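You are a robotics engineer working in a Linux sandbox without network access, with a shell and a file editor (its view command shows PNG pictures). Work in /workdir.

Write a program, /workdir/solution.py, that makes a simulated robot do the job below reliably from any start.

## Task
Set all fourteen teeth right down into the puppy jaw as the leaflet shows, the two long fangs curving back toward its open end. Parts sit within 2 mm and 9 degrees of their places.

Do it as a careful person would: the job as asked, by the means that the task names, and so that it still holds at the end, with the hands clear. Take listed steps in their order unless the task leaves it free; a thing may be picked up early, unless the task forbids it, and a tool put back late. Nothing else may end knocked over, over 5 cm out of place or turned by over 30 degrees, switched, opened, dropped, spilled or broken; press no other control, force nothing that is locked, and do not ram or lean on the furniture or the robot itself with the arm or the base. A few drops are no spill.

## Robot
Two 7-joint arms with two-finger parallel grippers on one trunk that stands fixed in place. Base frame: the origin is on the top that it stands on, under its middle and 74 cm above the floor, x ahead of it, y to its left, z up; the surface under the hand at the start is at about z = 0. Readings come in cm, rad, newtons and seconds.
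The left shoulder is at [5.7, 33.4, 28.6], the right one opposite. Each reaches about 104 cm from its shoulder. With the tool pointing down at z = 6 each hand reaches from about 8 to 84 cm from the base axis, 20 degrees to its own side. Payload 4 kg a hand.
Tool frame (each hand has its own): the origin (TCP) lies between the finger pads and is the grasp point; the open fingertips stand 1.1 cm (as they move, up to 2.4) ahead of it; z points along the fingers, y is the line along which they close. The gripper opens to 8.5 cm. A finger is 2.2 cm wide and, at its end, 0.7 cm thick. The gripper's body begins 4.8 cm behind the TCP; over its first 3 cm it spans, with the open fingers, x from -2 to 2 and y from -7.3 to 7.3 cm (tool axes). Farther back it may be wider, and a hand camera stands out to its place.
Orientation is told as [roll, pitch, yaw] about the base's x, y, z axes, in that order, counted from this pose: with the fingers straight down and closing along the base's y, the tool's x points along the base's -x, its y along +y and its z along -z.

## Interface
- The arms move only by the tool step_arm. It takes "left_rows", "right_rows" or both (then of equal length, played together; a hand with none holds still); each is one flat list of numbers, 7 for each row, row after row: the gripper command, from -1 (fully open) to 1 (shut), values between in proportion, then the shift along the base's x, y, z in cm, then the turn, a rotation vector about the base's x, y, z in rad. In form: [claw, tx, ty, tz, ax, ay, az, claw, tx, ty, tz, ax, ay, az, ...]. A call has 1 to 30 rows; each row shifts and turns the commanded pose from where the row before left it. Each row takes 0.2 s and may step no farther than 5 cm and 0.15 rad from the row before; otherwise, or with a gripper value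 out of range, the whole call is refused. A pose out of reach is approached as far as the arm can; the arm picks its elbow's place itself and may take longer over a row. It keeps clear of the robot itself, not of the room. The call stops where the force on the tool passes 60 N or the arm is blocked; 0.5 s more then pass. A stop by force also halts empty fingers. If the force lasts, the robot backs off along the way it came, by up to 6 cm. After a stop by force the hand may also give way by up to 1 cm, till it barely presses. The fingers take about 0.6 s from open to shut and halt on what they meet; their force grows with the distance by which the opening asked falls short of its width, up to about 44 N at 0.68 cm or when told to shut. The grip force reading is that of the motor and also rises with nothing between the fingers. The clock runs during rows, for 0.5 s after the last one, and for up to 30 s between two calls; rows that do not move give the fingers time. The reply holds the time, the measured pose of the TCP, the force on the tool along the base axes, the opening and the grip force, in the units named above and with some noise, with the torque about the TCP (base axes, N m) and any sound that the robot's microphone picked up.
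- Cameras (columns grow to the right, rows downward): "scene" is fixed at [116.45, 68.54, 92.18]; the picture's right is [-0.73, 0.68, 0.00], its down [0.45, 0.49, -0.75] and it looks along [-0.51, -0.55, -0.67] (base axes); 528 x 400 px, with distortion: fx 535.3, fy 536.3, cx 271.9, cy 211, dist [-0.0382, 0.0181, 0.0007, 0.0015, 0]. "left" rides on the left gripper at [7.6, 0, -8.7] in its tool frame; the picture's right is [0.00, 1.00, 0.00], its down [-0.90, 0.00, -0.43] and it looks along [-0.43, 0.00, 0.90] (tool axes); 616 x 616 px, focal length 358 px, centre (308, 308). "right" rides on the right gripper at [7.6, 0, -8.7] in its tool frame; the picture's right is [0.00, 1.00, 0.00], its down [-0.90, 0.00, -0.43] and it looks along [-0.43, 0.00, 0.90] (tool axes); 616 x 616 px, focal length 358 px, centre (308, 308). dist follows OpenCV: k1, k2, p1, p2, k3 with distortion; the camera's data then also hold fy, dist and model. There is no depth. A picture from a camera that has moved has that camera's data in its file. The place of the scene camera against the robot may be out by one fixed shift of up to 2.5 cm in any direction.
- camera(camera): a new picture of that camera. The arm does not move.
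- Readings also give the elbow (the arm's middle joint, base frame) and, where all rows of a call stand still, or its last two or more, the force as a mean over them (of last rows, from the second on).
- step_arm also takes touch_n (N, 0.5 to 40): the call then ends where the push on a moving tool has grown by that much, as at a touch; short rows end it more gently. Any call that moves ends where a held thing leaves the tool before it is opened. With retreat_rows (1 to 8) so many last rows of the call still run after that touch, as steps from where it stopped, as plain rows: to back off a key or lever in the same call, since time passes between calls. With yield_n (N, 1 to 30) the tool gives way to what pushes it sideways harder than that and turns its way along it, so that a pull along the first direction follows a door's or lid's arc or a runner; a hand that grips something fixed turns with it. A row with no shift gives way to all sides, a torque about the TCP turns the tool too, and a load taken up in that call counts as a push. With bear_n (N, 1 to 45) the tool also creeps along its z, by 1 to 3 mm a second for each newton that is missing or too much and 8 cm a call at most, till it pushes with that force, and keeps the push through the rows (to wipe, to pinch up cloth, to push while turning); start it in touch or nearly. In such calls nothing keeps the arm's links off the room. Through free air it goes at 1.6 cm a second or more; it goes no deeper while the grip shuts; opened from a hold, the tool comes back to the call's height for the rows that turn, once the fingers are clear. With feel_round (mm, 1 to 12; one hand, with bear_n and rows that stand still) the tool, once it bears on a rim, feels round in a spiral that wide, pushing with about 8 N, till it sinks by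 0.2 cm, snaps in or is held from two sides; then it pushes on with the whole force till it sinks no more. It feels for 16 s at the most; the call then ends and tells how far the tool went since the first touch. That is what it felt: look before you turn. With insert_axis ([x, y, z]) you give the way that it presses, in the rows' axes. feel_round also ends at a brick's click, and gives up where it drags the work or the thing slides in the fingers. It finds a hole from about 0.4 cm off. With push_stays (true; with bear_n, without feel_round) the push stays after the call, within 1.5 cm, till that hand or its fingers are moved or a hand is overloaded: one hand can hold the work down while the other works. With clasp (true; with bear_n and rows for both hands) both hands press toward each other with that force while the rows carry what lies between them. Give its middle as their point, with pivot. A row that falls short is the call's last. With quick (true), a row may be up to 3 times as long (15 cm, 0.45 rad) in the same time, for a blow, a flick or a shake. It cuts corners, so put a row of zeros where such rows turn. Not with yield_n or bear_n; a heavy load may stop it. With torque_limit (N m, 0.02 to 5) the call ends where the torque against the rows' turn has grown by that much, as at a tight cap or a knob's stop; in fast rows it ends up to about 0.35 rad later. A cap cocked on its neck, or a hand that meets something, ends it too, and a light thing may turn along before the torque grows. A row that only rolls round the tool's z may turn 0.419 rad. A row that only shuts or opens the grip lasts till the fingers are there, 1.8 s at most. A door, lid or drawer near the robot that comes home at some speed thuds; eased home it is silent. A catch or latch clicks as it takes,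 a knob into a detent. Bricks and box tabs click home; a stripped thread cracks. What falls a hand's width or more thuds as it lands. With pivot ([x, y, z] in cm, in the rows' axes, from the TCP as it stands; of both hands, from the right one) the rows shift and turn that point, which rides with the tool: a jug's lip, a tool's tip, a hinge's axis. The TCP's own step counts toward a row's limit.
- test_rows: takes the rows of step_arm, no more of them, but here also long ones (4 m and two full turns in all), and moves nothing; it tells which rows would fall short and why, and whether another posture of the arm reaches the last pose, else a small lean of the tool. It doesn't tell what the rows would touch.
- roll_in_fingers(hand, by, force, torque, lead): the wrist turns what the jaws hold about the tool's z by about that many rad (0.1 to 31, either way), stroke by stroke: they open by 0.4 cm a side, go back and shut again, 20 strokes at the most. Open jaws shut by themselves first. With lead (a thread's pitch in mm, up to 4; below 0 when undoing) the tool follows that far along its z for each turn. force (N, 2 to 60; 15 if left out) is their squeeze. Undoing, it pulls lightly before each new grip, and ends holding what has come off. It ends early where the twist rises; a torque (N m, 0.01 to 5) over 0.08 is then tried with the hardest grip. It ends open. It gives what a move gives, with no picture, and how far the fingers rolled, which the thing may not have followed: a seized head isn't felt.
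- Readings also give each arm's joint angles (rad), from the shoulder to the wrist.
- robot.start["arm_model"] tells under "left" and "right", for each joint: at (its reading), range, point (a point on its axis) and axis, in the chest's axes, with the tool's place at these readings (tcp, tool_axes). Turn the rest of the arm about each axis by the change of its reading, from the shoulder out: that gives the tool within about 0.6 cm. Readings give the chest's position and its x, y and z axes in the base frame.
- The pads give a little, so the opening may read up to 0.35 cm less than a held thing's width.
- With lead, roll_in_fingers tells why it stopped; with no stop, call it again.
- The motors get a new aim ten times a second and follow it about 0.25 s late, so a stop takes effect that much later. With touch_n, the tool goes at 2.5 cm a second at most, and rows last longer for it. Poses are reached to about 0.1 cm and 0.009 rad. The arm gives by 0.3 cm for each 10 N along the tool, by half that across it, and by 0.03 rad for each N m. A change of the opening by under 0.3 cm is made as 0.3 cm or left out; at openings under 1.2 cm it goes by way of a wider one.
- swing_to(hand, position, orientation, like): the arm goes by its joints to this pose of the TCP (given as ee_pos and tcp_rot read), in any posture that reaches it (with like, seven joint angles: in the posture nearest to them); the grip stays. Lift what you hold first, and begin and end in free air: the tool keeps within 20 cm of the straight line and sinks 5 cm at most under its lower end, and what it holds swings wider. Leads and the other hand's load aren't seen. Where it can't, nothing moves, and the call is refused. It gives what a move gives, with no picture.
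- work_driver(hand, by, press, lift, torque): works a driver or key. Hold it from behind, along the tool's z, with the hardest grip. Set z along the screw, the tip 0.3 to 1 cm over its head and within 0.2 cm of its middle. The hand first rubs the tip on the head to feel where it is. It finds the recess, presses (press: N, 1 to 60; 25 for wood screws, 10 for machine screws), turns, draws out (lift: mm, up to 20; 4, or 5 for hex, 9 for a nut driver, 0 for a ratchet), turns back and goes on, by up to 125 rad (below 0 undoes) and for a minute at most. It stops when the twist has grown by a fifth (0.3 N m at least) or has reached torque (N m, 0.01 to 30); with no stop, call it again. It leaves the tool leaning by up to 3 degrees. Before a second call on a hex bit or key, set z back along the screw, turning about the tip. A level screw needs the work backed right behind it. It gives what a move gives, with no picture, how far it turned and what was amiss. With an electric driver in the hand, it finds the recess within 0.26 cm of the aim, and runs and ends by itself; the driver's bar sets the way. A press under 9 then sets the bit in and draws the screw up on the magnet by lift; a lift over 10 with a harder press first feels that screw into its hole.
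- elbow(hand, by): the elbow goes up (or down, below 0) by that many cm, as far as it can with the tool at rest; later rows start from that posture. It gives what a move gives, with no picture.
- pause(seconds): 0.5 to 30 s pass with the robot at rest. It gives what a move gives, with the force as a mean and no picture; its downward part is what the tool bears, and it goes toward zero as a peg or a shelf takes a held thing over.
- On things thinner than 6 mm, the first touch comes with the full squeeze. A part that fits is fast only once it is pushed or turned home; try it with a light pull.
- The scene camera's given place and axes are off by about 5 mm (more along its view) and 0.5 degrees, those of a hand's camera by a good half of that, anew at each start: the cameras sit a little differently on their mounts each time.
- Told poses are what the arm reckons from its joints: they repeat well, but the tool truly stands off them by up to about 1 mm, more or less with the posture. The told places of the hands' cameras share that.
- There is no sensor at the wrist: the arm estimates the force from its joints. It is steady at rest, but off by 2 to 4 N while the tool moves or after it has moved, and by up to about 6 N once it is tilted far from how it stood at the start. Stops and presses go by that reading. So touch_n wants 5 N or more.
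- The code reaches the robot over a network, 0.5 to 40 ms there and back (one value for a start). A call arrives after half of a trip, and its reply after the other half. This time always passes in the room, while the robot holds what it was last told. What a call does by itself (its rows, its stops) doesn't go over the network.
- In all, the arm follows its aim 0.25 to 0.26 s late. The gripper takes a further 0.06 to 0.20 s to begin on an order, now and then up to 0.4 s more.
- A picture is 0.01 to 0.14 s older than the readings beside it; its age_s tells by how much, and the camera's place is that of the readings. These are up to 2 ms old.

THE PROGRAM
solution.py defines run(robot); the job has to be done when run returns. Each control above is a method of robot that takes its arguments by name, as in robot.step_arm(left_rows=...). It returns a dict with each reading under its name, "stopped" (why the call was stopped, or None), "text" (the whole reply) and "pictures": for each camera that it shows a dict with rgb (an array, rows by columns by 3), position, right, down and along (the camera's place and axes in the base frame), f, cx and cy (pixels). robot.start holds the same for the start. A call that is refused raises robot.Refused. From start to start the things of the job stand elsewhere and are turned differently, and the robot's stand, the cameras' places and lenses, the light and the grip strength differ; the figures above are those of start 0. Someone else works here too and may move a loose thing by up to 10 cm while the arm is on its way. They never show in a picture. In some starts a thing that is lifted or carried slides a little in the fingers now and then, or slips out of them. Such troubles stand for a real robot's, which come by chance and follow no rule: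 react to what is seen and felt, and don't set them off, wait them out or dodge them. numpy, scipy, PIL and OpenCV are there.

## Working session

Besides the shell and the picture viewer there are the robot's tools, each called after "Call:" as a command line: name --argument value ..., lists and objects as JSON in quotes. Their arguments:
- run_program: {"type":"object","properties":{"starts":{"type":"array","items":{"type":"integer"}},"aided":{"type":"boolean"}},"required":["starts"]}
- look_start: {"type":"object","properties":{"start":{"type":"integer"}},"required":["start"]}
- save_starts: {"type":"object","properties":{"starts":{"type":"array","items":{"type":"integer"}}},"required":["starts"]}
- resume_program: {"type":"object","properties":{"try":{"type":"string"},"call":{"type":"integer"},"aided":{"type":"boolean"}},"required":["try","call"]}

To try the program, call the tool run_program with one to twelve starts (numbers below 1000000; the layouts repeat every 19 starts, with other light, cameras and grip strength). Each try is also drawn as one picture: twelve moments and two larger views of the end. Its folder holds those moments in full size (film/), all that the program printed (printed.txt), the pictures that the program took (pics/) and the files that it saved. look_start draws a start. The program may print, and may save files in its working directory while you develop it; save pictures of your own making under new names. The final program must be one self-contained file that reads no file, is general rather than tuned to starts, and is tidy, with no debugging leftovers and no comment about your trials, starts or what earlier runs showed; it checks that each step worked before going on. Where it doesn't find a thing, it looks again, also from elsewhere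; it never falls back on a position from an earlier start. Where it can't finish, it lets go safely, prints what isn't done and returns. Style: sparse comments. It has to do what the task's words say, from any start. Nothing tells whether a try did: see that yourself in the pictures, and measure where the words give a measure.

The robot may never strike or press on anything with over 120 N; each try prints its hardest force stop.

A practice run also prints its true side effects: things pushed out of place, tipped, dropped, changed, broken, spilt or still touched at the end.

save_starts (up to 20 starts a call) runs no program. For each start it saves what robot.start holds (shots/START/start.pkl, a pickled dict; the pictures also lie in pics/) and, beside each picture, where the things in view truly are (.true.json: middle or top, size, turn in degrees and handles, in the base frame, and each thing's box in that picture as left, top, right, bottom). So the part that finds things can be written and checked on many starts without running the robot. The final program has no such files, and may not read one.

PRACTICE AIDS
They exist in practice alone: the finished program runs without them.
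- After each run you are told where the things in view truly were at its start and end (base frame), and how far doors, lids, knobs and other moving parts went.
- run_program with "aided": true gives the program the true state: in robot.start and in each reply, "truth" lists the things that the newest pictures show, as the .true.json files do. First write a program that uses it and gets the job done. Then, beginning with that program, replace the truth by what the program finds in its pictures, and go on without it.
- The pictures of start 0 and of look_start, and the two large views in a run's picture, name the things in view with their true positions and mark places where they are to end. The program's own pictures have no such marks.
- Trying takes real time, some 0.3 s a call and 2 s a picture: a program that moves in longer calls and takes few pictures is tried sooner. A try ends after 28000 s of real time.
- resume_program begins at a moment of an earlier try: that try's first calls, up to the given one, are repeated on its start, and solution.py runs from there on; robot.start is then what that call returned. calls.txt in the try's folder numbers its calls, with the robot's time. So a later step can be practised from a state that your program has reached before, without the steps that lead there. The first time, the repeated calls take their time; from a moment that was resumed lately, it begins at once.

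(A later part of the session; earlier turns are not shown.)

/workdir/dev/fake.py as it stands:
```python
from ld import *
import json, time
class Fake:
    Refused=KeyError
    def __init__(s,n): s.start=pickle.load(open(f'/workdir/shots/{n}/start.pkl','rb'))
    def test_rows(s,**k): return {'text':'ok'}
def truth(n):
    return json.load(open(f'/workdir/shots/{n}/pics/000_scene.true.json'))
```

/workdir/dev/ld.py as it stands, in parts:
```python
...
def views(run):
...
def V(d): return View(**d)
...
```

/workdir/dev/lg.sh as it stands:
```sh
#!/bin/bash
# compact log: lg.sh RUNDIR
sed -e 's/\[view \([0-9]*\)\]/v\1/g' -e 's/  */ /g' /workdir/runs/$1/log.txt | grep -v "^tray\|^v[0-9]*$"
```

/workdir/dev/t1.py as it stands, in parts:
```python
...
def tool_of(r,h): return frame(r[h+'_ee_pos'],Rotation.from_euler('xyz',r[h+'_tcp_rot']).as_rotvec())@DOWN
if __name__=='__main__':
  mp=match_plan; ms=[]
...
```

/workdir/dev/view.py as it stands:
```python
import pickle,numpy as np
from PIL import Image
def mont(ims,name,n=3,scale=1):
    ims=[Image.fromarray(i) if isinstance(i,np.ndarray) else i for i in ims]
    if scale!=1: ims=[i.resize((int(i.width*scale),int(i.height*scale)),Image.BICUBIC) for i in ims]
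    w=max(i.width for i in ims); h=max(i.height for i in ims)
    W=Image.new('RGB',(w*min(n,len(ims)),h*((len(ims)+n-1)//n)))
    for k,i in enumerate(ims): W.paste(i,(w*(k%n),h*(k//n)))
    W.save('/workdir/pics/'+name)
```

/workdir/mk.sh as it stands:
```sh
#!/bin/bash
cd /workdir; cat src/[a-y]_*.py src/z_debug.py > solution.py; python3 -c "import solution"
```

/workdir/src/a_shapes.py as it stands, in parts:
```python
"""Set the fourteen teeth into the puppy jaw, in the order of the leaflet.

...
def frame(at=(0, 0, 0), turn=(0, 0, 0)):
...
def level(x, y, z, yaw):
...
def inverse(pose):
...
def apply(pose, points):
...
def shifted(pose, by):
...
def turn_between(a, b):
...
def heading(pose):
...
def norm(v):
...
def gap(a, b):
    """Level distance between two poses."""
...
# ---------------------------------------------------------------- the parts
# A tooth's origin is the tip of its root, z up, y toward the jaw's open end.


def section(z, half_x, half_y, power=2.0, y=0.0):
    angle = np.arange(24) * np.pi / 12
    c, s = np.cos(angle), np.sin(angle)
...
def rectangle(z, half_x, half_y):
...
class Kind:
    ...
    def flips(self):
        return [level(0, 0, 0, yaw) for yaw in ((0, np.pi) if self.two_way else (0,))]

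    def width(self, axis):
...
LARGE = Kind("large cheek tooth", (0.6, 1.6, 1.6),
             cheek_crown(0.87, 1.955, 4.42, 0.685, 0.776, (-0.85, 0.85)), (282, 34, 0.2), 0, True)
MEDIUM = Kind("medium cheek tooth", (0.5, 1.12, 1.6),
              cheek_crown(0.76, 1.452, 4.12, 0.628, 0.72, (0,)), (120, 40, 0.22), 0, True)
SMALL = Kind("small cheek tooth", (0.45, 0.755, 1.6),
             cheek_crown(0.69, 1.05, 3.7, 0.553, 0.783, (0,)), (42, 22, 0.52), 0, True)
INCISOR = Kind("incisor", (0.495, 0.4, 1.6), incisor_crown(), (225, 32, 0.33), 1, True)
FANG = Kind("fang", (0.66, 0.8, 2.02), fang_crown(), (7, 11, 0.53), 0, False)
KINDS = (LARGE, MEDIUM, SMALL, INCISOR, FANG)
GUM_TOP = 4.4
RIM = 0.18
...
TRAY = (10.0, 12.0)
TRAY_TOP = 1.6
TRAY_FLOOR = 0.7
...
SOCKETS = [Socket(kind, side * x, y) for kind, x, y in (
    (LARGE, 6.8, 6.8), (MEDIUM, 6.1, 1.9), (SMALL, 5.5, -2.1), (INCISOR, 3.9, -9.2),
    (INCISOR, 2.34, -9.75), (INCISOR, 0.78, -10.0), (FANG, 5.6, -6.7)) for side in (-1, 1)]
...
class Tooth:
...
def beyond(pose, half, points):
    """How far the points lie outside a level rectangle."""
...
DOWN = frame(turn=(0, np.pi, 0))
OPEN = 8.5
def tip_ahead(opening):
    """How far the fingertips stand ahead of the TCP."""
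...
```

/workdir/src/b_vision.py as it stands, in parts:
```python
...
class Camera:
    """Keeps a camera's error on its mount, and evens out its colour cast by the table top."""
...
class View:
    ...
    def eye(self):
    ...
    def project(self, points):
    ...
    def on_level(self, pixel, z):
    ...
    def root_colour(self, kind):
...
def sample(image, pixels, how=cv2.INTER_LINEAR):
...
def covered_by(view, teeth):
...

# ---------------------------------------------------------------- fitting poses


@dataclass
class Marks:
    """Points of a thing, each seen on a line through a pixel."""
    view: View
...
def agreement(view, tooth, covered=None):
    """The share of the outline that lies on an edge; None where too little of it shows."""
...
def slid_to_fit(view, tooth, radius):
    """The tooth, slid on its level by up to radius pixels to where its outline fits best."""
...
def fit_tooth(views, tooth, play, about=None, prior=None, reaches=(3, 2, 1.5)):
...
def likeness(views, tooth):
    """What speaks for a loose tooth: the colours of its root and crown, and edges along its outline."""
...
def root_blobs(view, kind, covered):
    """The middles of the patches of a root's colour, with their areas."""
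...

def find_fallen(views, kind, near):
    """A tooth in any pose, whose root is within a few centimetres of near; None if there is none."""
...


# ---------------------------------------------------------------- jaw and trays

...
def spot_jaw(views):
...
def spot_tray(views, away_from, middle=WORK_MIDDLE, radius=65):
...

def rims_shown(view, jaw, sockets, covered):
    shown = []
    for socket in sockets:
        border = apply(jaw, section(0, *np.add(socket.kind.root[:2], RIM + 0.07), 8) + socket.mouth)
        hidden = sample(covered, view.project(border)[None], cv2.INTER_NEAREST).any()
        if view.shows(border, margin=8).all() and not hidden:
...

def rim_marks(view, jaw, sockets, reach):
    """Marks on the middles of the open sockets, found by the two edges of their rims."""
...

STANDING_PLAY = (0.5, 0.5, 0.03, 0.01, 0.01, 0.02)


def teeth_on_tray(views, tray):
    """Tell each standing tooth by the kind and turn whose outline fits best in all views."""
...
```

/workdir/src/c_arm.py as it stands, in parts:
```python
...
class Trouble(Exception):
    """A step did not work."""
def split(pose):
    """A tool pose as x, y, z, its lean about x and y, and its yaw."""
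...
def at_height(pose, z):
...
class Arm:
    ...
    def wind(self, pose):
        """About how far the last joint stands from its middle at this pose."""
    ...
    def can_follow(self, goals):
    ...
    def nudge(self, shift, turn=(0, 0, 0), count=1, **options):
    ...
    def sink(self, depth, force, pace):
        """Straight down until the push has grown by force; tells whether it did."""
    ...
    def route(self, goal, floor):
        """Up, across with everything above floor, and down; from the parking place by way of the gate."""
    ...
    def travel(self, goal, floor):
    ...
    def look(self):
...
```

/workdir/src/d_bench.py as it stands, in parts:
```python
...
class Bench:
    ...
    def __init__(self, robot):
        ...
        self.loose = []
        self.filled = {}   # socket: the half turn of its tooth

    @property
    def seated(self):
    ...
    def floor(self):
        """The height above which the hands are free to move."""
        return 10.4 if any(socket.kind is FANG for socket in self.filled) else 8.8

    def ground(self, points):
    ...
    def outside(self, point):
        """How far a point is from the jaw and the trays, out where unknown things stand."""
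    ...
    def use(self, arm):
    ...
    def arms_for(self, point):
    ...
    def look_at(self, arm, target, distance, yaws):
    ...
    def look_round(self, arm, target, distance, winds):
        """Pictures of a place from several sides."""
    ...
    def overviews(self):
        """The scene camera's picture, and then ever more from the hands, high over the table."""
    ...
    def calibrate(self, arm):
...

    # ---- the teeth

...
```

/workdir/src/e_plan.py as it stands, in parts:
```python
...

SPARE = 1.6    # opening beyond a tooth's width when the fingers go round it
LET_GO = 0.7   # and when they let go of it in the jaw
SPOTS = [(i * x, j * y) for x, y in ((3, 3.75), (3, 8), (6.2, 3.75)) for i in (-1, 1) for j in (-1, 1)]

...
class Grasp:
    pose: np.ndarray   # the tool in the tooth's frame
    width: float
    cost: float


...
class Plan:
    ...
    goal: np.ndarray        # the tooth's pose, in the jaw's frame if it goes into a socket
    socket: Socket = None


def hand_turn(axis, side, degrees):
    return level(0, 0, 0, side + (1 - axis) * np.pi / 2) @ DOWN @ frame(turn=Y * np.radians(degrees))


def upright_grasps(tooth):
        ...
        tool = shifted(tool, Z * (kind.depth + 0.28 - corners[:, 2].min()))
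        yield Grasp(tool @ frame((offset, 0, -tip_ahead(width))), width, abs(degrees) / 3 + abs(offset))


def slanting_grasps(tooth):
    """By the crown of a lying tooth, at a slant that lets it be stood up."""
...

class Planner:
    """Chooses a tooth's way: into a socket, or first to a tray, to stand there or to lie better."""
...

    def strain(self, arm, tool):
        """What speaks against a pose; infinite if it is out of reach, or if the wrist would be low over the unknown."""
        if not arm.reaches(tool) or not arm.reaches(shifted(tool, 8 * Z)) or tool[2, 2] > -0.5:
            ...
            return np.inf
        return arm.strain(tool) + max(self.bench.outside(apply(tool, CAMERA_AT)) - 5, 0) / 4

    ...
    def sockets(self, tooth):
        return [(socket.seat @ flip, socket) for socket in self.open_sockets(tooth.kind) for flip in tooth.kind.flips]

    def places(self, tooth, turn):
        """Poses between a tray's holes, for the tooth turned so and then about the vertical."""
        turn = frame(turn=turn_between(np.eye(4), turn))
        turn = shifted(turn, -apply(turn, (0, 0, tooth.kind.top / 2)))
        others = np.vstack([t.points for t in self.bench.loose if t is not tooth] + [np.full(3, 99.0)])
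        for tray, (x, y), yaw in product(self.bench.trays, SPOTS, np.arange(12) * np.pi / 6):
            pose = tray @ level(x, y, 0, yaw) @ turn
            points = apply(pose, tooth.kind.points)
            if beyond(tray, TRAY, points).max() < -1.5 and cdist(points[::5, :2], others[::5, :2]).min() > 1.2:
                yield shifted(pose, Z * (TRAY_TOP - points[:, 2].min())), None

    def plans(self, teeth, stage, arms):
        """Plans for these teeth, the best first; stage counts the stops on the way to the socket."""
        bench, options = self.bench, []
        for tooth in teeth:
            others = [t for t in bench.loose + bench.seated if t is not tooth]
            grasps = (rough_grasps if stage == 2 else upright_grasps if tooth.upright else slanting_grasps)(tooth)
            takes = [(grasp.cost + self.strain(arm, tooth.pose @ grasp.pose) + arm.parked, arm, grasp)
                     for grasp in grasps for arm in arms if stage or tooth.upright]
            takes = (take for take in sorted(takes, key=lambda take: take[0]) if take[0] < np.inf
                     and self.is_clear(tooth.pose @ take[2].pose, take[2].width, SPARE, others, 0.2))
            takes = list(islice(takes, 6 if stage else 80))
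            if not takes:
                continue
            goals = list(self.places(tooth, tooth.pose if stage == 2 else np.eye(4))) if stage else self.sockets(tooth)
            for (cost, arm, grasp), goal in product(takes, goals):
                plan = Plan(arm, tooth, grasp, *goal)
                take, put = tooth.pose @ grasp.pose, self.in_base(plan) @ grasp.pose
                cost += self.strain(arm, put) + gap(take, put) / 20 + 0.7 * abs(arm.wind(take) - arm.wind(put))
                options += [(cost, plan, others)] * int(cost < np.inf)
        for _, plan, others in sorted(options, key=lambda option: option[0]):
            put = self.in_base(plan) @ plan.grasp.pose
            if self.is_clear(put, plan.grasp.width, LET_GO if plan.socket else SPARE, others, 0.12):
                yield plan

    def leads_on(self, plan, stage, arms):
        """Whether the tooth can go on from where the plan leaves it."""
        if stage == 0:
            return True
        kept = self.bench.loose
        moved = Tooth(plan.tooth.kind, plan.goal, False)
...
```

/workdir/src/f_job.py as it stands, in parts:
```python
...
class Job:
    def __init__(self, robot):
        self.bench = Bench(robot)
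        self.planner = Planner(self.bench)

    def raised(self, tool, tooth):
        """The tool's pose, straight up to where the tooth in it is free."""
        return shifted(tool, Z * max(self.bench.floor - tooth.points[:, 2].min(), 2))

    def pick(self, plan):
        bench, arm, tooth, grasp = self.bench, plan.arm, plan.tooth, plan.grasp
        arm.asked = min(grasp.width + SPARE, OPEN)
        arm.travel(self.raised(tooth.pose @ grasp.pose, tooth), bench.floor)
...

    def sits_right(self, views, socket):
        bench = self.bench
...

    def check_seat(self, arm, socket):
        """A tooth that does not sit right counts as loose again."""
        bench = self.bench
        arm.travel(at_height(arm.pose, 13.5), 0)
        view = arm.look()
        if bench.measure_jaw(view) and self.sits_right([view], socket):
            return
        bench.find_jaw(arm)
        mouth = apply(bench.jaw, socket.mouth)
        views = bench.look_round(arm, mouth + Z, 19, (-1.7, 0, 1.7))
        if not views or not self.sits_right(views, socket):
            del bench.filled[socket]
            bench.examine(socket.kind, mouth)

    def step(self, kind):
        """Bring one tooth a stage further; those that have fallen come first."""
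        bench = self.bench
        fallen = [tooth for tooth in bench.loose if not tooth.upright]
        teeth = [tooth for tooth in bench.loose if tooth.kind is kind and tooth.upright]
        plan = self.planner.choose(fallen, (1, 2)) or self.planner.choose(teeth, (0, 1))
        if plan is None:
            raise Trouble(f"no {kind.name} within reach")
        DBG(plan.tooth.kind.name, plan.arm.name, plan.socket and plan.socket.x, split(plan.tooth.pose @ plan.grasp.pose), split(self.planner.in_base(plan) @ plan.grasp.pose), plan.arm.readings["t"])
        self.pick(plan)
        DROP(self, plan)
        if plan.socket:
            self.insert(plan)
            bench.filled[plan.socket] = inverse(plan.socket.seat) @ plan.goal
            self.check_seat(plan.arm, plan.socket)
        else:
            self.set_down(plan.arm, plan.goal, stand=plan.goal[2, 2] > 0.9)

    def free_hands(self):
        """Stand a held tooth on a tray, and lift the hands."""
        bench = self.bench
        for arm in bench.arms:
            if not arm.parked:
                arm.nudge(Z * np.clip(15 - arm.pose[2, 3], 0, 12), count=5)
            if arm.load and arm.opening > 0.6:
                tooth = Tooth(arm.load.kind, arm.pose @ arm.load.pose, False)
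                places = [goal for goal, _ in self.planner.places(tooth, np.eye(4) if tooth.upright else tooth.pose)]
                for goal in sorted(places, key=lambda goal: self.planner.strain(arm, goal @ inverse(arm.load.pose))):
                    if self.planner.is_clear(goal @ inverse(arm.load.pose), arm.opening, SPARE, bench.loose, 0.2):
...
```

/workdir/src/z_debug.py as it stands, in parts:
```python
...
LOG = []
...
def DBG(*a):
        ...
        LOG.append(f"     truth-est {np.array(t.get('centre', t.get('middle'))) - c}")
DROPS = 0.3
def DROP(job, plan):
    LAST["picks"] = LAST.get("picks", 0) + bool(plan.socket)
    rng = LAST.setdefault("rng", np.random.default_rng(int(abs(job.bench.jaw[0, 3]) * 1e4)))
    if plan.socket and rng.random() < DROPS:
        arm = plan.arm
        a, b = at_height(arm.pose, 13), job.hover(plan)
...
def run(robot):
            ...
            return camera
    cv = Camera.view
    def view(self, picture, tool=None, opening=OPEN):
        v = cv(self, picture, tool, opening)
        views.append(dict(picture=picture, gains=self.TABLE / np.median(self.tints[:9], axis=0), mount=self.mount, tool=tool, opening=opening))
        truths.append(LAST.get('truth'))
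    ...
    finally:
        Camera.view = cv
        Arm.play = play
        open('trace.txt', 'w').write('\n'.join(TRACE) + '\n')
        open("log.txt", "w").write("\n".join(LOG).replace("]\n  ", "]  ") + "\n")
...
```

```bash
cd /workdir && python3 - <<'E'
t=open('src/e_plan.py').read()
i=t.index('def slanting_grasps'); j=t.index('class Planner:')
t=t[:i]+'''def righting_grasps(tooth):
    """By the crown, at a slant that lets the tooth be stood up."""
    kind = tooth.kind
    for axis, side, degrees in product((0, 1), (0, np.pi), (0, 20, -20, 38, -38, 45, -45, 52, -52)):
        tool = shifted(hand_turn(axis, side, degrees), Z * (kind.depth + 0.6))
        tilt = np.degrees(np.arccos(-(tooth.pose @ tool)[2, 2] * 0.999))
        if tilt < 56 and abs(tooth.pose[2, axis]) < 0.5:
            width = kind.width(axis)
            for ahead, aside, spare in product((0.7, 0.5, 0.3), (0, 0.35, -0.35, 0.7, -0.7), SPARES):
                yield Grasp(tool @ frame((aside, 0, ahead - tip_ahead(width))), width, spare,
                            (tilt ** 2 + degrees ** 2) / 400 + 2 / min(ahead, 1.1 - abs(aside)) + 2 / spare)


def rough_grasps(tooth):
    """From above, across the tooth or end to end, however it lies."""
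    kind = tooth.kind
    for axis, side in product(range(3), (1, -1)):
        x, y, slope = side * tooth.pose[:3, axis]
        if abs(slope) > 0.72:
            continue
        turn = level(0, 0, 0, np.arctan2(-x, y)) @ frame(turn=X * np.clip(np.arcsin(slope), -0.3, 0.3)) @ DOWN
        closing = turn[:3, 1]
        sides = tooth.points @ closing
        width = np.ptp(sides)
        alongs = (0.6, 0, 1.2, -0.6) if axis < 2 else (0.6,)
        for degrees, along, ahead, spare in product((0, 15, -15, 30, -30), alongs, (0.6, 0.4, 0.2), SPARES):
            middle = apply(tooth.pose, (0, 0, kind.depth + along))
            middle += closing * (sides.min() + width / 2 - middle @ closing)
            tool = shifted(turn, middle) @ frame(turn=Y * np.radians(degrees)) @ frame((0, 0, ahead - tip_ahead(width)))
            yield Grasp(inverse(tooth.pose) @ tool, width, spare, 3 * (axis == 2) + 4 * abs(slope) + abs(degrees) / 10
                        + abs(along - 0.6) + 1 / ahead + 2 / spare)


def flattened(pose):
    """The nearest pose in which the tooth lies on one of its sides."""
    side = pose[:3, np.argmax(abs(pose[2, :2]))]
    side = side * np.sign(side[2])
    axis = np.cross(side, Z)
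    return frame(turn=axis * np.arctan2(norm(axis), side[2]) / max(norm(axis), 1e-9)) @ pose


'''+t[j:]
t=t.replace('''SPARE = 1.6    # opening beyond a tooth's width when the fingers go round it
LET_GO = 0.7   # and when they let go of it in the jaw
''','''WIDE, NARROW = SPARES = 1.6, 0.7   # the opening beyond a tooth's width
''')
t=t.replace('''    width: float
    cost: float''','''    width: float
    spare: float
    cost: float''')
t=t.replace("width, abs(degrees) / 3 + abs(offset))","width, WIDE, abs(degrees) / 3 + abs(offset))")
t=t.replace('''    socket: Socket = None

''','''    socket: Socket = None

    @property
    def take(self):
        return self.tooth.pose @ self.grasp.pose

''')
i=t.index('    def places(self')
t=t[:i]+'''    def places(self, tooth, turn):
        """Poses between a tray's holes, for the tooth turned so and then about the vertical."""
        turn = frame(turn=turn_between(np.eye(4), turn))
        turn = shifted(turn, -apply(turn, (0, 0, tooth.kind.top / 2)))
        others = np.vstack([t.points for t in self.bench.loose if t is not tooth] + [np.full(3, 99.0)])
        for tray, (x, y), yaw in product(self.bench.trays, SPOTS, np.arange(12) * np.pi / 6):
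            pose = tray @ level(x, y, 0, yaw) @ turn
            points = apply(pose, tooth.kind.points)
            if beyond(tray, TRAY, points).max() < -2 and cdist(points[::5, :2], others[::5, :2]).min() > 1.2:
                yield shifted(pose, Z * (TRAY_TOP - points[:, 2].min())), None

    def takes(self, tooth, stage, others):
        """The grasps that an arm has room for, the best first."""
        if stage == 0 and not tooth.upright:
            return
        grasps = (upright_grasps, righting_grasps, rough_grasps)[stage](tooth)
        arms = [arm for arm in self.bench.arms if arm.calibrated]
        takes = [(grasp.cost + arm.strain(tooth.pose @ grasp.pose) + arm.parked, arm, grasp)
                 for grasp, arm in product(grasps, arms)]
        for cost, arm, grasp in sorted(takes, key=lambda take: take[0]):
            tool = tooth.pose @ grasp.pose
            if (risk := self.risk(arm, tool)) < np.inf and self.is_clear(tool, grasp.width, grasp.spare, others, 0.2):
                yield cost + risk, arm, grasp

    def plans(self, teeth, stage):
        """Plans for these teeth, the best first; stage counts the stops on the way to the socket."""
        bench, options = self.bench, []
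        for tooth in teeth:
            others = [t for t in bench.loose + bench.seated if t is not tooth]
            takes = list(islice(self.takes(tooth, stage, others), 4 if stage else 80))
            if not takes:
                continue
            goals = self.places(tooth, tooth.pose if stage == 2 else np.eye(4)) if stage else self.sockets(tooth)
            for goal, (cost, arm, grasp) in product(goals, takes):
                plan = Plan(arm, tooth, grasp, *goal)
                put = self.in_base(plan) @ grasp.pose
                cost += (arm.strain(put) + self.risk(arm, put) + gap(plan.take, put) / 20
                         + 0.7 * abs(arm.wind(plan.take) - arm.wind(put)))
                options += [(cost, plan, others)] * int(cost < np.inf)
        for _, plan, others in sorted(options, key=lambda option: option[0]):
            put = self.in_base(plan) @ plan.grasp.pose
            if self.is_clear(put, plan.grasp.width, NARROW if plan.socket else WIDE, others, 0.12):
                yield plan

    def leads_on(self, plan, stage):
        """Whether the tooth can be taken up again where the plan leaves it."""
        kind, bench = plan.tooth.kind, self.bench
        others = [t for t in bench.loose + bench.seated if t is not plan.tooth]
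        if stage == 2:
            pose = flattened(plan.goal)
            pose[:2, 3] += (apply(plan.goal, Z * kind.top / 2) - apply(pose, Z * kind.top / 2))[:2]
            pose[2, 3] += TRAY_TOP - apply(pose, kind.points)[:, 2].min()
            return any(self.takes(Tooth(kind, pose, False), 1, others))
        kept, bench.loose = bench.loose, [t for t in bench.loose if t is not plan.tooth]
        onward = any(self.plans([Tooth(kind, plan.goal, False)], 0))
        bench.loose = kept
        return onward

    def choose(self, teeth, stages):
        for stage in stages:
            dead_ends, tested = [], 0
            for plan in self.plans(teeth, stage):
                if len(dead_ends) > 120 or tested > 25:
                    break
                if any(plan.goal is goal for goal in dead_ends):
                    continue
                if stage and not self.leads_on(plan, stage):
                    dead_ends.append(plan.goal)
                    continue
                put, over = self.in_base(plan) @ plan.grasp.pose, shifted(plan.take, 8 * Z)
                self.bench.use(plan.arm)
                if plan.arm.can_follow(plan.arm.route(over, self.bench.floor)
                                       + [plan.take, over, shifted(put, 6 * Z), put]):
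                    return plan
                tested += 1
        return None


'''
t=t.replace('''    def strain(self, arm, tool):
        """What speaks against a pose; infinite if it is out of reach, or if the wrist would be low over the unknown."""''','''    def risk(self, arm, tool):
        """Infinite if the pose is out of reach, or if the wrist would be low over the unknown."""''')
t=t.replace("return arm.strain(tool) + max(self.bench.outside","return max(self.bench.outside")
open('src/e_plan.py','w').write(t)
t=open('src/f_job.py').read()
t=t.replace("min(grasp.width + SPARE, OPEN)","min(grasp.width + grasp.spare, OPEN)").replace("LET_GO","NARROW").replace("SPARE","WIDE").replace("self.planner.strain(","self.planner.risk(")
open('src/f_job.py','w').write(t)
E
./mk.sh; cat > dev/p1.py <<'E'
from fake import *
def setup(n, done, rng):
    T={}
    for c in ['scene','left','right']:
        for t in json.load(open(f'/workdir/shots/{n}/pics/000_{c}.true.json'))['things']: T[(t['name'],tuple(t['centre']))]=t
    T=list(T.values())
    job=Job(Fake(n)); b=job.bench
    J=[t for t in T if t['name']=='puppy jaw'][0]
    b.jaw=level(*J['centre'][:2],GUM_TOP,np.radians(J['yaw']))
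    K={'large':LARGE,'mediu':MEDIUM,'small':SMALL,'incis':INCISOR,'canin':FANG}
    b.loose=[Tooth(K[t['name'][:5]],level(*t['centre'][:2],TRAY_FLOOR,np.radians(t['yaw']))) for t in T if 'tooth' in t['name']]
    b.trays=[level(*t.pose[:2,3],1.5,heading(t.pose)) for t in b.loose if t.kind is LARGE]
    for a in b.arms:
        a.calibrated=norm(b.jaw[:2,3]-a.shoulder[:2])<68; a.parked=True
    order=[0,1,2,3,4,5,6,8,10,11,9,7,12,13]
    for k in order[:done]:
        s=SOCKETS[k]; b.filled[s]=np.eye(4); b.loose.remove([t for t in b.loose if t.kind is s.kind][0])
    s=SOCKETS[order[done]]
    ts=[t for t in b.loose if t.kind is s.kind]
    return job,ts[rng.integers(len(ts))],s
def fallen(b,tooth,s,rng):
    while True:
        a,c=tooth.pose[:2,3],apply(b.jaw,s.mouth)[:2]
        xy=a+(c-a)*rng.uniform(0,1)+rng.normal(0,4,2)
        stand=rng.random()<0.12
        pose=level(0,0,0,rng.uniform(0,6.3))@frame(turn=Y*(0 if stand else np.radians(rng.uniform(80,95))))@level(0,0,0,rng.choice([0,np.pi,0,np.pi,np.pi/2,-np.pi/2]))
        pose=shifted(pose,np.r_[xy,0]-apply(pose,Z*tooth.kind.top/2))
        p=apply(pose,tooth.kind.points); g=b.ground(p)
        if np.ptp(g)>0.3: continue
        t=Tooth(tooth.kind,shifted(pose,Z*(g-p[:,2]).max()),False)
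        if min(cdist(t.points,o.points).min() for o in b.loose+b.seated if o is not tooth)>0.25: return t,g.max()
if __name__=='__main__':
  rng=np.random.default_rng(int(sys.argv[1])); res=[]
  for i in range(int(sys.argv[2])):
    n=int(rng.integers(19)); done=int(rng.integers(14))
    job,tooth,s=setup(n,done,rng); b=job.bench
    t,g=fallen(b,tooth,s,rng); b.loose[b.loose.index(tooth)]=t
    t0=time.time(); path=''; first=t
    for k in range(4):
        plan=job.planner.choose([t],(0,1,2) if t.upright else (1,2))
        if plan is None: path+='X'; break
        if plan.socket: path+='0'; break
        stage=1 if plan.goal[2,2]>0.9 else 2; path+=str(stage)
        pose=plan.goal
        if stage==2:
            pose=flattened(pose); pose[:2,3]+=(apply(plan.goal,Z*t.kind.top/2)-apply(pose,Z*t.kind.top/2))[:2]; pose[2,3]+=TRAY_TOP-apply(pose,t.kind.points)[:,2].min()
        t2=Tooth(t.kind,pose,False); b.loose[b.loose.index(t)]=t2; t=t2
    res.append(path)
    if 'X' in path or time.time()-t0>15 or len(path)>3: print(i,n,done,t.kind.name[:5],path,f'{time.time()-t0:.0f}s g={g:.1f}','jaw-frame',apply(inverse(b.jaw),first.middle)[:2],'axis',(inverse(b.jaw)@first.pose)[:3,2],'up',first.pose[2,:3],'tray',round(min(beyond(tr,TRAY,first.middle) for tr in b.trays),1),flush=True)
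  import collections; print(collections.Counter(res))
E
cd dev; (timeout 500 python3 p1.py 1 40 > /tmp/p1a.txt 2>&1 &) ; timeout 500 python3 p1.py 2 40; sleep 20; cat /tmp/p1a.txt
```

```text
4 18 5 small X 0s g=0.0 jaw-frame [11.54  2.83] axis [0.21 0.97 0.1 ] up [1.  0.  0.1] tray 13.3
10 18 11 incis X 0s g=0.0 jaw-frame [11.16 -6.83] axis [0.32 0.94 0.1 ] up [-0.   1.   0.1] tray 15.7
22 5 13 fang X 0s g=0.0 jaw-frame [11.5  -5.79] axis [-0.36 -0.93  0.08] up [-1.    0.    0.08] tray 6.6
23 6 5 small X 0s g=1.4 jaw-frame [-8.58 -2.21] axis [-0.12 -0.99 -0.05] up [ 1.    0.   -0.05] tray 14.6
Counter({'10': 21, '0': 8, '210': 7, 'X': 4})
3 8 7 incis X 0s g=1.4 jaw-frame [-2.36 -6.07] axis [ 0.2  -0.98  0.04] up [-1.    0.    0.04] tray 11.7
Counter({'10': 17, '210': 15, '0': 7, 'X': 1})
```

```bash
cd /workdir && python3 - <<'E'
t=open('src/b_vision.py').read()
i=t.index('def find_fallen'); j=t.index('# ---------------------------------------------------------------- jaw and trays')
t=t[:i]+'''def find_fallen(views, kind, near, ground):
    """A tooth in any pose, whose root is within a few centimetres of near; None if there is none."""
    steps = np.arange(-2.6, 2.61, 0.2)
    places = near + np.array(list(product(steps, repeat=3)))
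    places = places[places[:, 2] > 0.2].reshape(-1, 1, 3)
    blurred = [cv2.GaussianBlur(view.root_colour(kind), (0, 0), 7) for view in views]
    merit = np.prod([sample(image, view.project(places)) + 0.02 for image, view in zip(blurred, views)], axis=0)
    root = places[merit.argmax(), 0]
    turns = np.arange(0, np.pi if kind.two_way else 2 * np.pi, np.pi / 12)
    lying = []
    for tilt, yaws in ((25, 8), (55, 16), (80, 24), (100, 24), (125, 16), (160, 6)):
        for yaw, roll in product(np.arange(yaws) * 2 * np.pi / yaws, turns[::3]):
            turn = Rotation.from_euler("ZYZ", (yaw, np.radians(tilt), roll)).as_rotvec()
            lying.append(Tooth(kind, frame(root, turn) @ frame((0, 0, -0.45 * kind.depth)), False))
    heights = set(ground(root + rectangle(0, 1, 1)).round(1))
    standing = [slid_to_fit(view, Tooth(kind, level(*root[:2], z, yaw), False), 24)
                for z, yaw, view in product(heights, turns, views[:2])]
    fits = []
    for guesses, count in ((lying, 12), (standing, 4)):
        for tooth in sorted(guesses, key=lambda guess: -likeness(views, guess))[:count]:
            for reaches in ((6, 4), (3, 2, 1.5)):
                tooth = fit_tooth(views, tooth, FALLEN_PLAY, reaches=reaches)
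            fits.append(tooth)
    return confirmed(views, max(fits, key=lambda fit: likeness(views, fit)))


def confirmed(views, tooth):
    share = np.mean([agreement(view, tooth) or 0 for view in views])
    DBG("  fallen", tooth.kind.name, tooth.middle, tooth.pose[2, :3], likeness(views, tooth), share)
    return tooth if share > 0.55 and likeness(views, tooth) > 1.0 else None


'''+t[j:]
t=t.replace('''STANDING_PLAY = (0.5, 0.5, 0.03, 0.01, 0.01, 0.02)


''','')
t=t.replace('''# ---------------------------------------------------------------- fitting poses

''','''# ---------------------------------------------------------------- fitting poses

STANDING_PLAY = (0.5, 0.5, 0.03, 0.01, 0.01, 0.02)
FALLEN_PLAY = (0.3, 0.3, 0.3, 0.2, 0.2, 0.2)

''')
open('src/b_vision.py','w').write(t)
t=open('src/e_plan.py').read()
t=t.replace('''        alongs = (0.6, 0, 1.2, -0.6) if axis < 2 else (0.6,)
        for degrees, along, ahead, spare in product((0, 15, -15, 30, -30), alongs, (0.6, 0.4, 0.2), SPARES):
            middle = apply(tooth.pose, (0, 0, kind.depth + along))
            middle += closing * (sides.min() + width / 2 - middle @ closing)
            tool = shifted(turn, middle) @ frame(turn=Y * np.radians(degrees)) @ frame((0, 0, ahead - tip_ahead(width)))
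            yield Grasp(inverse(tooth.pose) @ tool, width, spare, 3 * (axis == 2) + 4 * abs(slope) + abs(degrees) / 10
                        + abs(along - 0.6) + 1 / ahead + 2 / spare)
''','''        middle = apply(tooth.pose, (0, 0, kind.depth + 0.5))
        middle += closing * (sides.min() + width / 2 - middle @ closing)
        for degrees, aside, ahead, spare in product((0, 15, -15, 30, -30), (0, 0.5, -0.5, 0.9, -0.9),
                                                    (0.6, 0.4, 0.2), SPARES):
            tool = shifted(turn, middle) @ frame((0, 0, 0), Y * np.radians(degrees))
            yield Grasp(inverse(tooth.pose) @ tool @ frame((aside, 0, ahead - tip_ahead(width))), width, spare,
                        3 * (axis == 2) + 4 * abs(slope) + abs(degrees) / 10 + 2 * abs(aside) + 1 / ahead + 2 / spare)
''')
open('src/e_plan.py','w').write(t)
E
./mk.sh; cat > dev/f2.py <<'E'
from ld import *
import time
S.DBG=print
out=[]
for run,last,p,k,g in (('014_start0',42,(52.3,26.9,2.2),LARGE,1.6),('014_start11',50,(45.9,-21.3,2.2),SMALL,1.6),('014_start11',188,(42.0,1.0,2.0),INCISOR,1.4),('014_start11',401,(55.0,-13.9,2.2),FANG,1.6),('014_start0',261,(39.2,17.9,0.6),MEDIUM,0)):
    vs=[V(d) for d in pickle.load(open(f'/workdir/dev/case_{run}_{last}.pkl','rb'))]
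    t0=time.time(); t=find_fallen(vs,k,np.array(p),lambda q:np.array([g,g,4.4,0.]))
    print(time.time()-t0, t and np.degrees(heading(t.pose)))
E
cd dev; python3 f2.py
```

```text
  fallen large cheek tooth [52.99 28.03  3.81] [-0.   -0.01  1.  ] 2.386695533280028 0.9471084471084471
2.0551257133483887 154.51093448627415
  fallen small cheek tooth [ 45.1  -20.99   3.48] [-0.01 -0.    1.  ] 1.538695227102578 0.9554425798541729
1.525066614151001 154.81844154060596
  fallen incisor [42.23  1.89  3.29] [ 0. -0.  1.] 0.7124761161578815 0.8197184341762656
1.2495124340057373 None
  fallen fang [ 55.78 -13.82   5.  ] [ 0.   -0.01  1.  ] 2.696129083541972 0.8951087707223336
4.488468408584595 125.89249687784854
  fallen medium cheek tooth [40.42 18.93  1.32] [-0.72  0.31 -0.63] 6.1623280552930275 0.9364013924020629
1.5279581546783447 -166.58871013030648
```

```bash
cd /workdir && python3 - <<'E'
def sub(f, a, b):
    t=open(f).read()
    assert t.count(a)==1, (f,a,t.count(a))
    open(f,'w').write(t.replace(a,b))
f='src/b_vision.py'
sub(f,'''    return confirmed(views, max(fits, key=lambda fit: likeness(views, fit)))


def confirmed(views, tooth):
''','''    tooth = max(fits, key=lambda fit: likeness(views, fit))
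''')
sub(f,'return tooth if share > 0.55 and likeness(views, tooth) > 1.0 else None','return tooth if share > 0.62 and likeness(views, tooth) > 0.2 else None')
sub(f,'''def rims_shown(view, jaw, sockets, covered):
    shown = []
    for socket in sockets:
        border = apply(jaw, section(0, *np.add(socket.kind.root[:2], RIM + 0.07), 8) + socket.mouth)
''','''def rims_shown(view, jaw, sockets, covered):
    shown = []
    for socket in sockets:
        border = apply(jaw, socket.border)
''')
sub('src/a_shapes.py','''    @property
    def seat(self):''','''    @property
    def border(self):
        return section(0, *np.add(self.kind.root[:2], RIM + 0.07), 8) + self.mouth

    @property
    def seat(self):''')
f='src/d_bench.py'
sub(f,'''        return 10.4 if any(socket.kind is FANG for socket in self.filled) else 8.8
''','''        return max([7.55] + [tooth.points[:, 2].max() for tooth in self.loose + self.seated]) + 1.25
''')
sub(f,'''        self.filled = {}   # socket: the half turn of its tooth
''','''        self.filled = {}   # socket: the half turn of its tooth
        self.stocktakings = 0
''')
t=open(f).read()
i=t.index('    # ---- the teeth')
t=t[:i]+'''    def occupants(self, view, socket):
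        """For each way round: how well a tooth in the socket fits the picture, and how much too high it is."""
        covered = covered_by(view, [tooth for s, tooth in zip(self.filled, self.seated) if s is not socket])
        found = []
        for flip in HALF_TURNS[:1] if socket.kind.two_way else HALF_TURNS:
            tooth = Tooth(socket.kind, self.jaw @ socket.seat @ flip)
            fit = fit_tooth([view], tooth, (0.02, 0.02, 0.5, 0.01, 0.01, 0.01))
            share = agreement(view, fit, covered)
            found.append((np.nan, np.nan) if share is None else (share, fit.pose[2, 3] - tooth.pose[2, 3]))
        return np.array(found)

    def check_sockets(self, sockets):
        """See from all sides which of these sockets hold a tooth; one that does not sit right counts as loose."""
        arm = self.arms_for(self.jaw[:3, 3])[0]
        middle = np.mean([socket.mouth for socket in sockets], axis=0) + Z
        seen = {socket: [] for socket in sockets}
        for view in self.look_round(arm, apply(self.jaw, middle), 22, (-1.9, -0.65, 0.65, 1.9)):
            if not self.measure_jaw(view):
                continue
            for socket in sockets:
                fits = self.occupants(view, socket)
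                if not np.isnan(fits).any():
                    seen[socket].append((fits, ivory_over(view, self.jaw, socket)))
        if min(map(len, seen.values())) < 2:
            raise Trouble("the sockets could not be seen")
        doubtful = []
        for socket, sights in seen.items():
            fits, ivory = (np.median(values, axis=0) for values in zip(*sights))
            way = fits[:, 0].argmax()
            share, high = fits[way]
            DBG("  socket", socket.kind.name, socket.x, len(sights), way, share, high, ivory)
            if ivory < 0.5:
                self.filled.pop(socket, None)
            elif share > 0.65 and way == 0 and high < 0.25:
                self.filled.setdefault(socket, HALF_TURNS[0])
            elif share > 0.65:
                self.filled.pop(socket, None)
                self.add_loose(Tooth(socket.kind, shifted(self.jaw @ socket.seat @ HALF_TURNS[way], Z * max(high, 0))))
            elif socket in self.filled:
                doubtful.append(socket)
        for socket in doubtful:
            flip = self.filled.pop(socket)
            if not self.examine(socket.kind, apply(self.jaw, socket.mouth)):
                self.filled[socket] = flip

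    # ---- the teeth

    def add_loose(self, tooth):
        new = all(norm(tooth.middle - other.middle) > 0.8 for other in self.loose + self.seated)
        self.loose += [tooth] * new
        return new

    def survey(self, tray, turn):
        """Find the teeth that stand in a tray's holes; gives the tray's pose, or None."""
        views = []
        for arm in self.arms_for(tray[:3, 3]):
            arm.asked = OPEN
            for yaw in heading(tray) + turn + np.array([0, -np.pi / 2]):
                yaws = sorted((yaw, yaw + np.pi), key=lambda yaw: abs(arm.wind(level(*tray[:3, 3], yaw) @ DOWN)))
                views += filter(None, [self.look_at(arm, tray[:3, 3], 29, yaws)])
            if len(views) >= 2:
                break
        tray = spot_tray(views, [self.jaw], tray[:2, 3], 12) if views else None
        if tray is not None:
            self.loose = [t for t in self.loose if not t.sunk or beyond(tray, TRAY, t.middle) > 0]
            for tooth in teeth_on_tray(views, tray):
                self.add_loose(tooth)
        return tray

    def take_stock(self):
        """Find everything afresh."""
        self.stocktakings += 1
        for views in self.overviews():
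            jaw, trays = spot_jaw(views), []
            while jaw is not None and len(trays) < 2 and (tray := spot_tray(views, [jaw] + trays)) is not None:
                trays.append(tray)
            if len(trays) == 2:
                break
        if jaw is None:
            raise Trouble("the jaw is not to be seen")
        self.jaw = jaw
        arms = [arm for arm in self.arms if norm(jaw[:2, 3] - arm.shoulder[:2]) < 68]
        if not arms:
            raise Trouble("the jaw is out of reach")
        if all(arm.calibrated for arm in arms) or self.filled:
            self.find_jaw(self.arms_for(jaw[:3, 3])[0])
        for arm in arms:
            if not arm.calibrated and len(self.empty) >= 6:
                self.calibrate(arm)
        places = [tooth.middle for tooth in self.loose if not tooth.sunk]
        self.loose = []
        self.trays = [found for tray in trays if (found := self.survey(tray, np.pi / 4)) is not None]
        if self.missing:
            self.check_sockets(SOCKETS)
        if self.missing:
            self.search(places + [pose[:3, 3] for pose in [self.jaw] + self.trays])
        if self.missing:
            turn = 0.5 * self.stocktakings
            self.trays = [found for tray in trays if (found := self.survey(tray, turn)) is not None]
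        if self.missing and self.stocktakings % 3 == 0:
            self.search([apply(pose, (x, y, 0)) for pose in self.trays for x, y in product((-16, 16), repeat=2)])

    def examine(self, kind, near):
        """Look closely for a loose tooth; tells whether a new one was found."""
        for arm in self.arms_for(near):
            views = self.look_round(arm, near, 19, (-1.7, 0, 1.7))
            if len(views) >= 2:
                tooth = find_fallen(views, kind, near, self.ground)
                return tooth is not None and self.add_loose(tooth)
        return False

    def suspects(self, view):
        """Places with the colour of a missing tooth's root, the likeliest first."""
        covered = covered_by(view, [Tooth(t.kind, t.pose, False) for t in self.loose] + self.seated)
        for socket in SOCKETS:
            cv2.fillConvexPoly(covered, view.project(apply(self.jaw, socket.border)).round().astype(np.int32), 1)
        found = []
        for kind in self.missing:
            for pixel, area in root_blobs(view, kind, covered):
                ray = np.array([view.on_level(pixel, z) for z in np.arange(5.2, 0.4, -0.2)])
                point = ray[np.argmax(ray[:, 2] < self.ground(ray) + 0.7)]
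                area *= (norm(point - view.eye) / view.focal[0]) ** 2
                if 0.15 < area < 9 and self.outside(point) < 30:
                    found.append((min(area, 1.5) - self.outside(point) / 15, kind, point))
        return [suspect[1:] for suspect in sorted(found, key=lambda suspect: -suspect[0])]

    def search(self, places):
        """Look round these places for teeth that have fallen."""
        examined = []
        first = 2.2 * np.sin(self.stocktakings)
        for wind, place in product((first, first - 2.4 * np.sign(first)), places):
            for arm in self.arms_for(place)[:1]:
                for view in self.look_round(arm, np.append(place[:2], 2.0), 33, [wind]):
                    for kind, point in self.suspects(view)[:3]:
                        DBG("  suspect", kind.name, point)
                        if kind in self.missing and all(norm(point - other) > 2 for other in examined):
                            examined.append(point)
                            self.examine(kind, point)
            if not self.missing:
                return


'''
open(f,'w').write(t)
sub('src/a_shapes.py','''        return [level(0, 0, 0, yaw) for yaw in ((0, np.pi) if self.two_way else (0,))]
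''','''        return HALF_TURNS[:1 + self.two_way]
''')
sub('src/a_shapes.py','''# A tooth's origin is the tip of its root, z up, y toward the jaw's open end.

''','''# A tooth's origin is the tip of its root, z up, y toward the jaw's open end.

HALF_TURNS = [level(0, 0, 0, 0), level(0, 0, 0, np.pi)]

''')
sub('src/b_vision.py','''def rim_marks(view, jaw, sockets, reach):''','''def ivory_over(view, jaw, socket):
    """How much of a socket's mouth is hidden by a crown."""
    mouth = apply(jaw, section(0.3, *np.multiply(socket.kind.root[:2], 0.6)) + socket.mouth)
    return float(sample(view.ivory, view.project(mouth)[None]).mean())


def rim_marks(view, jaw, sockets, reach):''')
sub('src/e_plan.py','''        return [(socket.seat @ flip, socket) for socket in self.open_sockets(tooth.kind) for flip in tooth.kind.flips]
''','''        others = np.vstack([t.points for t in self.bench.loose if t is not tooth] + [np.full(3, 99.0)])
        return [(socket.seat @ flip, socket) for socket in self.open_sockets(tooth.kind) for flip in tooth.kind.flips
                if cdist(apply(self.bench.jaw, socket.border), others).min() > 0.3]
''')
f='src/f_job.py'
t=open(f).read()
i=t.index('    def sits_right(self'); 
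t=t[:i]+'''    def check_seat(self, arm, socket):
        bench = self.bench
        arm.travel(at_height(arm.pose, max(13.5, bench.floor + 2.5)), 0)
        view = arm.look()
        if bench.measure_jaw(view):
            share, high = bench.occupants(view, socket)[0]
            DBG("  seated", high, share, ivory_over(view, bench.jaw, socket))
            if share > 0.7 and high < 0.25:
                return
        bench.find_jaw(arm)
        bench.check_sockets([socket])

    def step(self, kind):
        """Bring one tooth a stage further; those that have fallen come first."""
        bench = self.bench
        teeth = [tooth for tooth in bench.loose if tooth.kind is kind and tooth.upright]
        plan = (self.planner.choose([tooth for tooth in bench.loose if not tooth.upright], (1, 2))
                or self.planner.choose([tooth for tooth in teeth if not tooth.sunk], (0, 1, 2))
                or self.planner.choose([tooth for tooth in teeth if tooth.sunk], (0, 1)))
        if plan is None:
            raise Trouble(f"no {kind.name} within reach")
        DBG(plan.tooth.kind.name, plan.arm.name, plan.socket and plan.socket.x, split(plan.take), split(self.planner.in_base(plan) @ plan.grasp.pose), plan.arm.readings["t"])
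        self.pick(plan)
        DROP(self, plan)
        if plan.socket:
            self.insert(plan)
            bench.filled[plan.socket] = inverse(plan.socket.seat) @ plan.goal
            self.check_seat(plan.arm, plan.socket)
        else:
            self.set_down(plan.arm, plan.goal, stand=plan.goal[2, 2] > 0.9)

    def put_back(self, arm):
        """Set the held tooth on a free place of a tray."""
        tooth = Tooth(arm.load.kind, arm.pose @ arm.load.pose, False)
        places = self.planner.places(tooth, np.eye(4) if tooth.upright else tooth.pose)
        tools = [goal @ inverse(arm.load.pose) for goal, _ in places]
        for tool in sorted(tools, key=lambda tool: arm.strain(tool) + gap(tool, arm.pose) / 20):
            clear = self.planner.is_clear(tool, arm.opening, WIDE, self.bench.loose + self.bench.seated, 0.2)
            if clear and self.planner.risk(arm, tool) < np.inf and arm.can_follow(arm.route(tool, self.bench.floor)):
                self.set_down(arm, tool @ arm.load.pose, tooth.upright)
                return
        raise Trouble(f"no place for the {tooth.kind.name}")

    def free_hands(self):
        for arm in self.bench.arms:
            if not arm.parked:
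                arm.nudge(Z * np.clip(15 - arm.pose[2, 3], 0, 12), count=5)
            if arm.load and arm.opening > 0.6:
                try:
                    self.put_back(arm)
                except Trouble as trouble:
                    DBG("TROUBLE putting back", trouble)
            if arm.load and arm.opening > 0.6:
                arm.sink(min(arm.pose[2, 3], 14), 5, pace=0.5)
                self.let_go(arm, WIDE)
            arm.load, arm.asked = None, OPEN

    def attempt(self, action, *arguments):
        """After anything has gone wrong, the hands are freed and everything is looked for again."""
        try:
            if self.unsure:
                self.free_hands()
                self.bench.take_stock()
            self.unsure = False
            action(*arguments)
        except self.troubles as trouble:
            DBG("TROUBLE", trouble)
            self.unsure = True
            self.last_trouble = trouble
        return not self.unsure

    def fill(self, kind):
        patience = 10
        while patience > 0 and self.planner.open_sockets(kind):
            before = len(self.bench.filled)
            patience -= 1 if self.attempt(self.step, kind) else 2
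            if len(self.bench.filled) > before:
                patience = 10

    def work(self):
        for _ in range(2):
            for kind in KINDS:
                self.fill(kind)
            checked = any(self.attempt(self.bench.check_sockets, SOCKETS) for _ in range(2))
            if checked and not self.bench.empty:
                return
        print(f"Gave up: {self.last_trouble}.")

    def finish(self):
        try:
            self.free_hands()
            self.bench.use(None)
        except self.troubles as trouble:
            print(f"Could not clear the hands: {trouble}.")
        for socket in self.bench.empty:
            print(f"Not done: the {socket.kind.name} at ({socket.x}, {socket.y}) cm of the jaw.")


def run(robot):
    job = Job(robot)
    try:
        job.work()
    finally:
        job.finish()


'''
t=t.replace('''        self.planner = Planner(self.bench)
''','''        self.planner = Planner(self.bench)
        self.troubles = Trouble, robot.Refused, np.linalg.LinAlgError, cv2.error
        self.unsure = True
        self.last_trouble = None
''')
open(f,'w').write(t)
E
./mk.sh && cd dev && timeout 500 python3 p1.py 2 30
```

```text
22 5 13 fang X 0s g=0.0 jaw-frame [11.5  -5.79] axis [-0.36 -0.93  0.08] up [-1.    0.    0.08] tray 6.6
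Counter({'10': 15, '210': 7, '0': 7, 'X': 1})
```

```bash
cd /workdir && python3 - <<'E'
def sub(f, a, b):
    t=open(f).read()
    assert t.count(a)==1, (f,a,t.count(a))
    open(f,'w').write(t.replace(a,b))
sub('src/f_job.py','''        bench.check_sockets([socket])
''','''        bench.check_sockets([socket])
        if socket.kind in bench.missing:
            raise Trouble(f"the {socket.kind.name} is not in its socket")
''')
sub('src/f_job.py','''        self.pick(plan)
''','''        SHOVE(self, plan)
        self.pick(plan)
''')
sub('src/z_debug.py','''DROPS = 0.3
''','''DROPS = 0.25
SHOVES = 0.12
def SHOVE(job, plan):
    b = job.bench
    rng = LAST.setdefault("rng", np.random.default_rng(int(abs(job.bench.jaw[0, 3]) * 1e4)))
    if plan.socket and rng.random() < SHOVES and LAST.get("shoves", 0) < 2:
        LAST["shoves"] = LAST.get("shoves", 0) + 1
        what = b.jaw if rng.random() < 0.6 else min(b.trays, key=lambda t: gap(t, plan.tooth.pose))
        a, r = rng.uniform(0, 6.3), rng.uniform(1, 10)
        new = shifted(what @ level(0, 0, 0, rng.uniform(-0.35, 0.35)), (r * np.cos(a), r * np.sin(a), 0))
        DBG("SHOVED", "jaw" if what is b.jaw else "tray", r, np.degrees(heading(new) - heading(what)))
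        if what is not b.jaw:
            for t in b.loose:
                if beyond(what, TRAY, t.middle) < 0:
                    t.pose = new @ inverse(what) @ t.pose
        what[:] = new
''')
sub('src/z_debug.py','''    if plan.socket and rng.random() < DROPS:
''','''    if plan.socket and rng.random() < DROPS and LAST.get("drops", 0) < 3:
        LAST["drops"] = LAST.get("drops", 0) + 1
''')
sub('src/z_debug.py','''    cv = Camera.view
''','''    cv = Camera.view
    import time
    T0 = time.process_time()
''')
sub('src/z_debug.py','''        Camera.view = cv
''','''        Camera.view = cv
        LOG.append(f"cpu {time.process_time() - T0:.0f} s, {len(views)} views")
''')
E
./mk.sh; cat > dev/ev.sh <<'E'
#!/bin/bash
# events of a run
for d in /workdir/runs/$1; do echo "== ${d##*/}"; /workdir/dev/lg.sh ${d##*/} | grep -n "fallen\|DROPPED\|SHOVED\|TROUBLE\|None\| down \|swung\|short\|Error\|cpu\|suspect\|!!" | sed -e 's/suspect \([a-z]*\)[a-z ]*/S-\1/g' -e 's/cheek tooth//g' -e 's/truth-est \[[^]]*\]//' | grep -v "dropped for a test" | cut -c1-150 | head -${2:-60}; done
E
chmod +x dev/ev.sh
```

```text
(no output)
```

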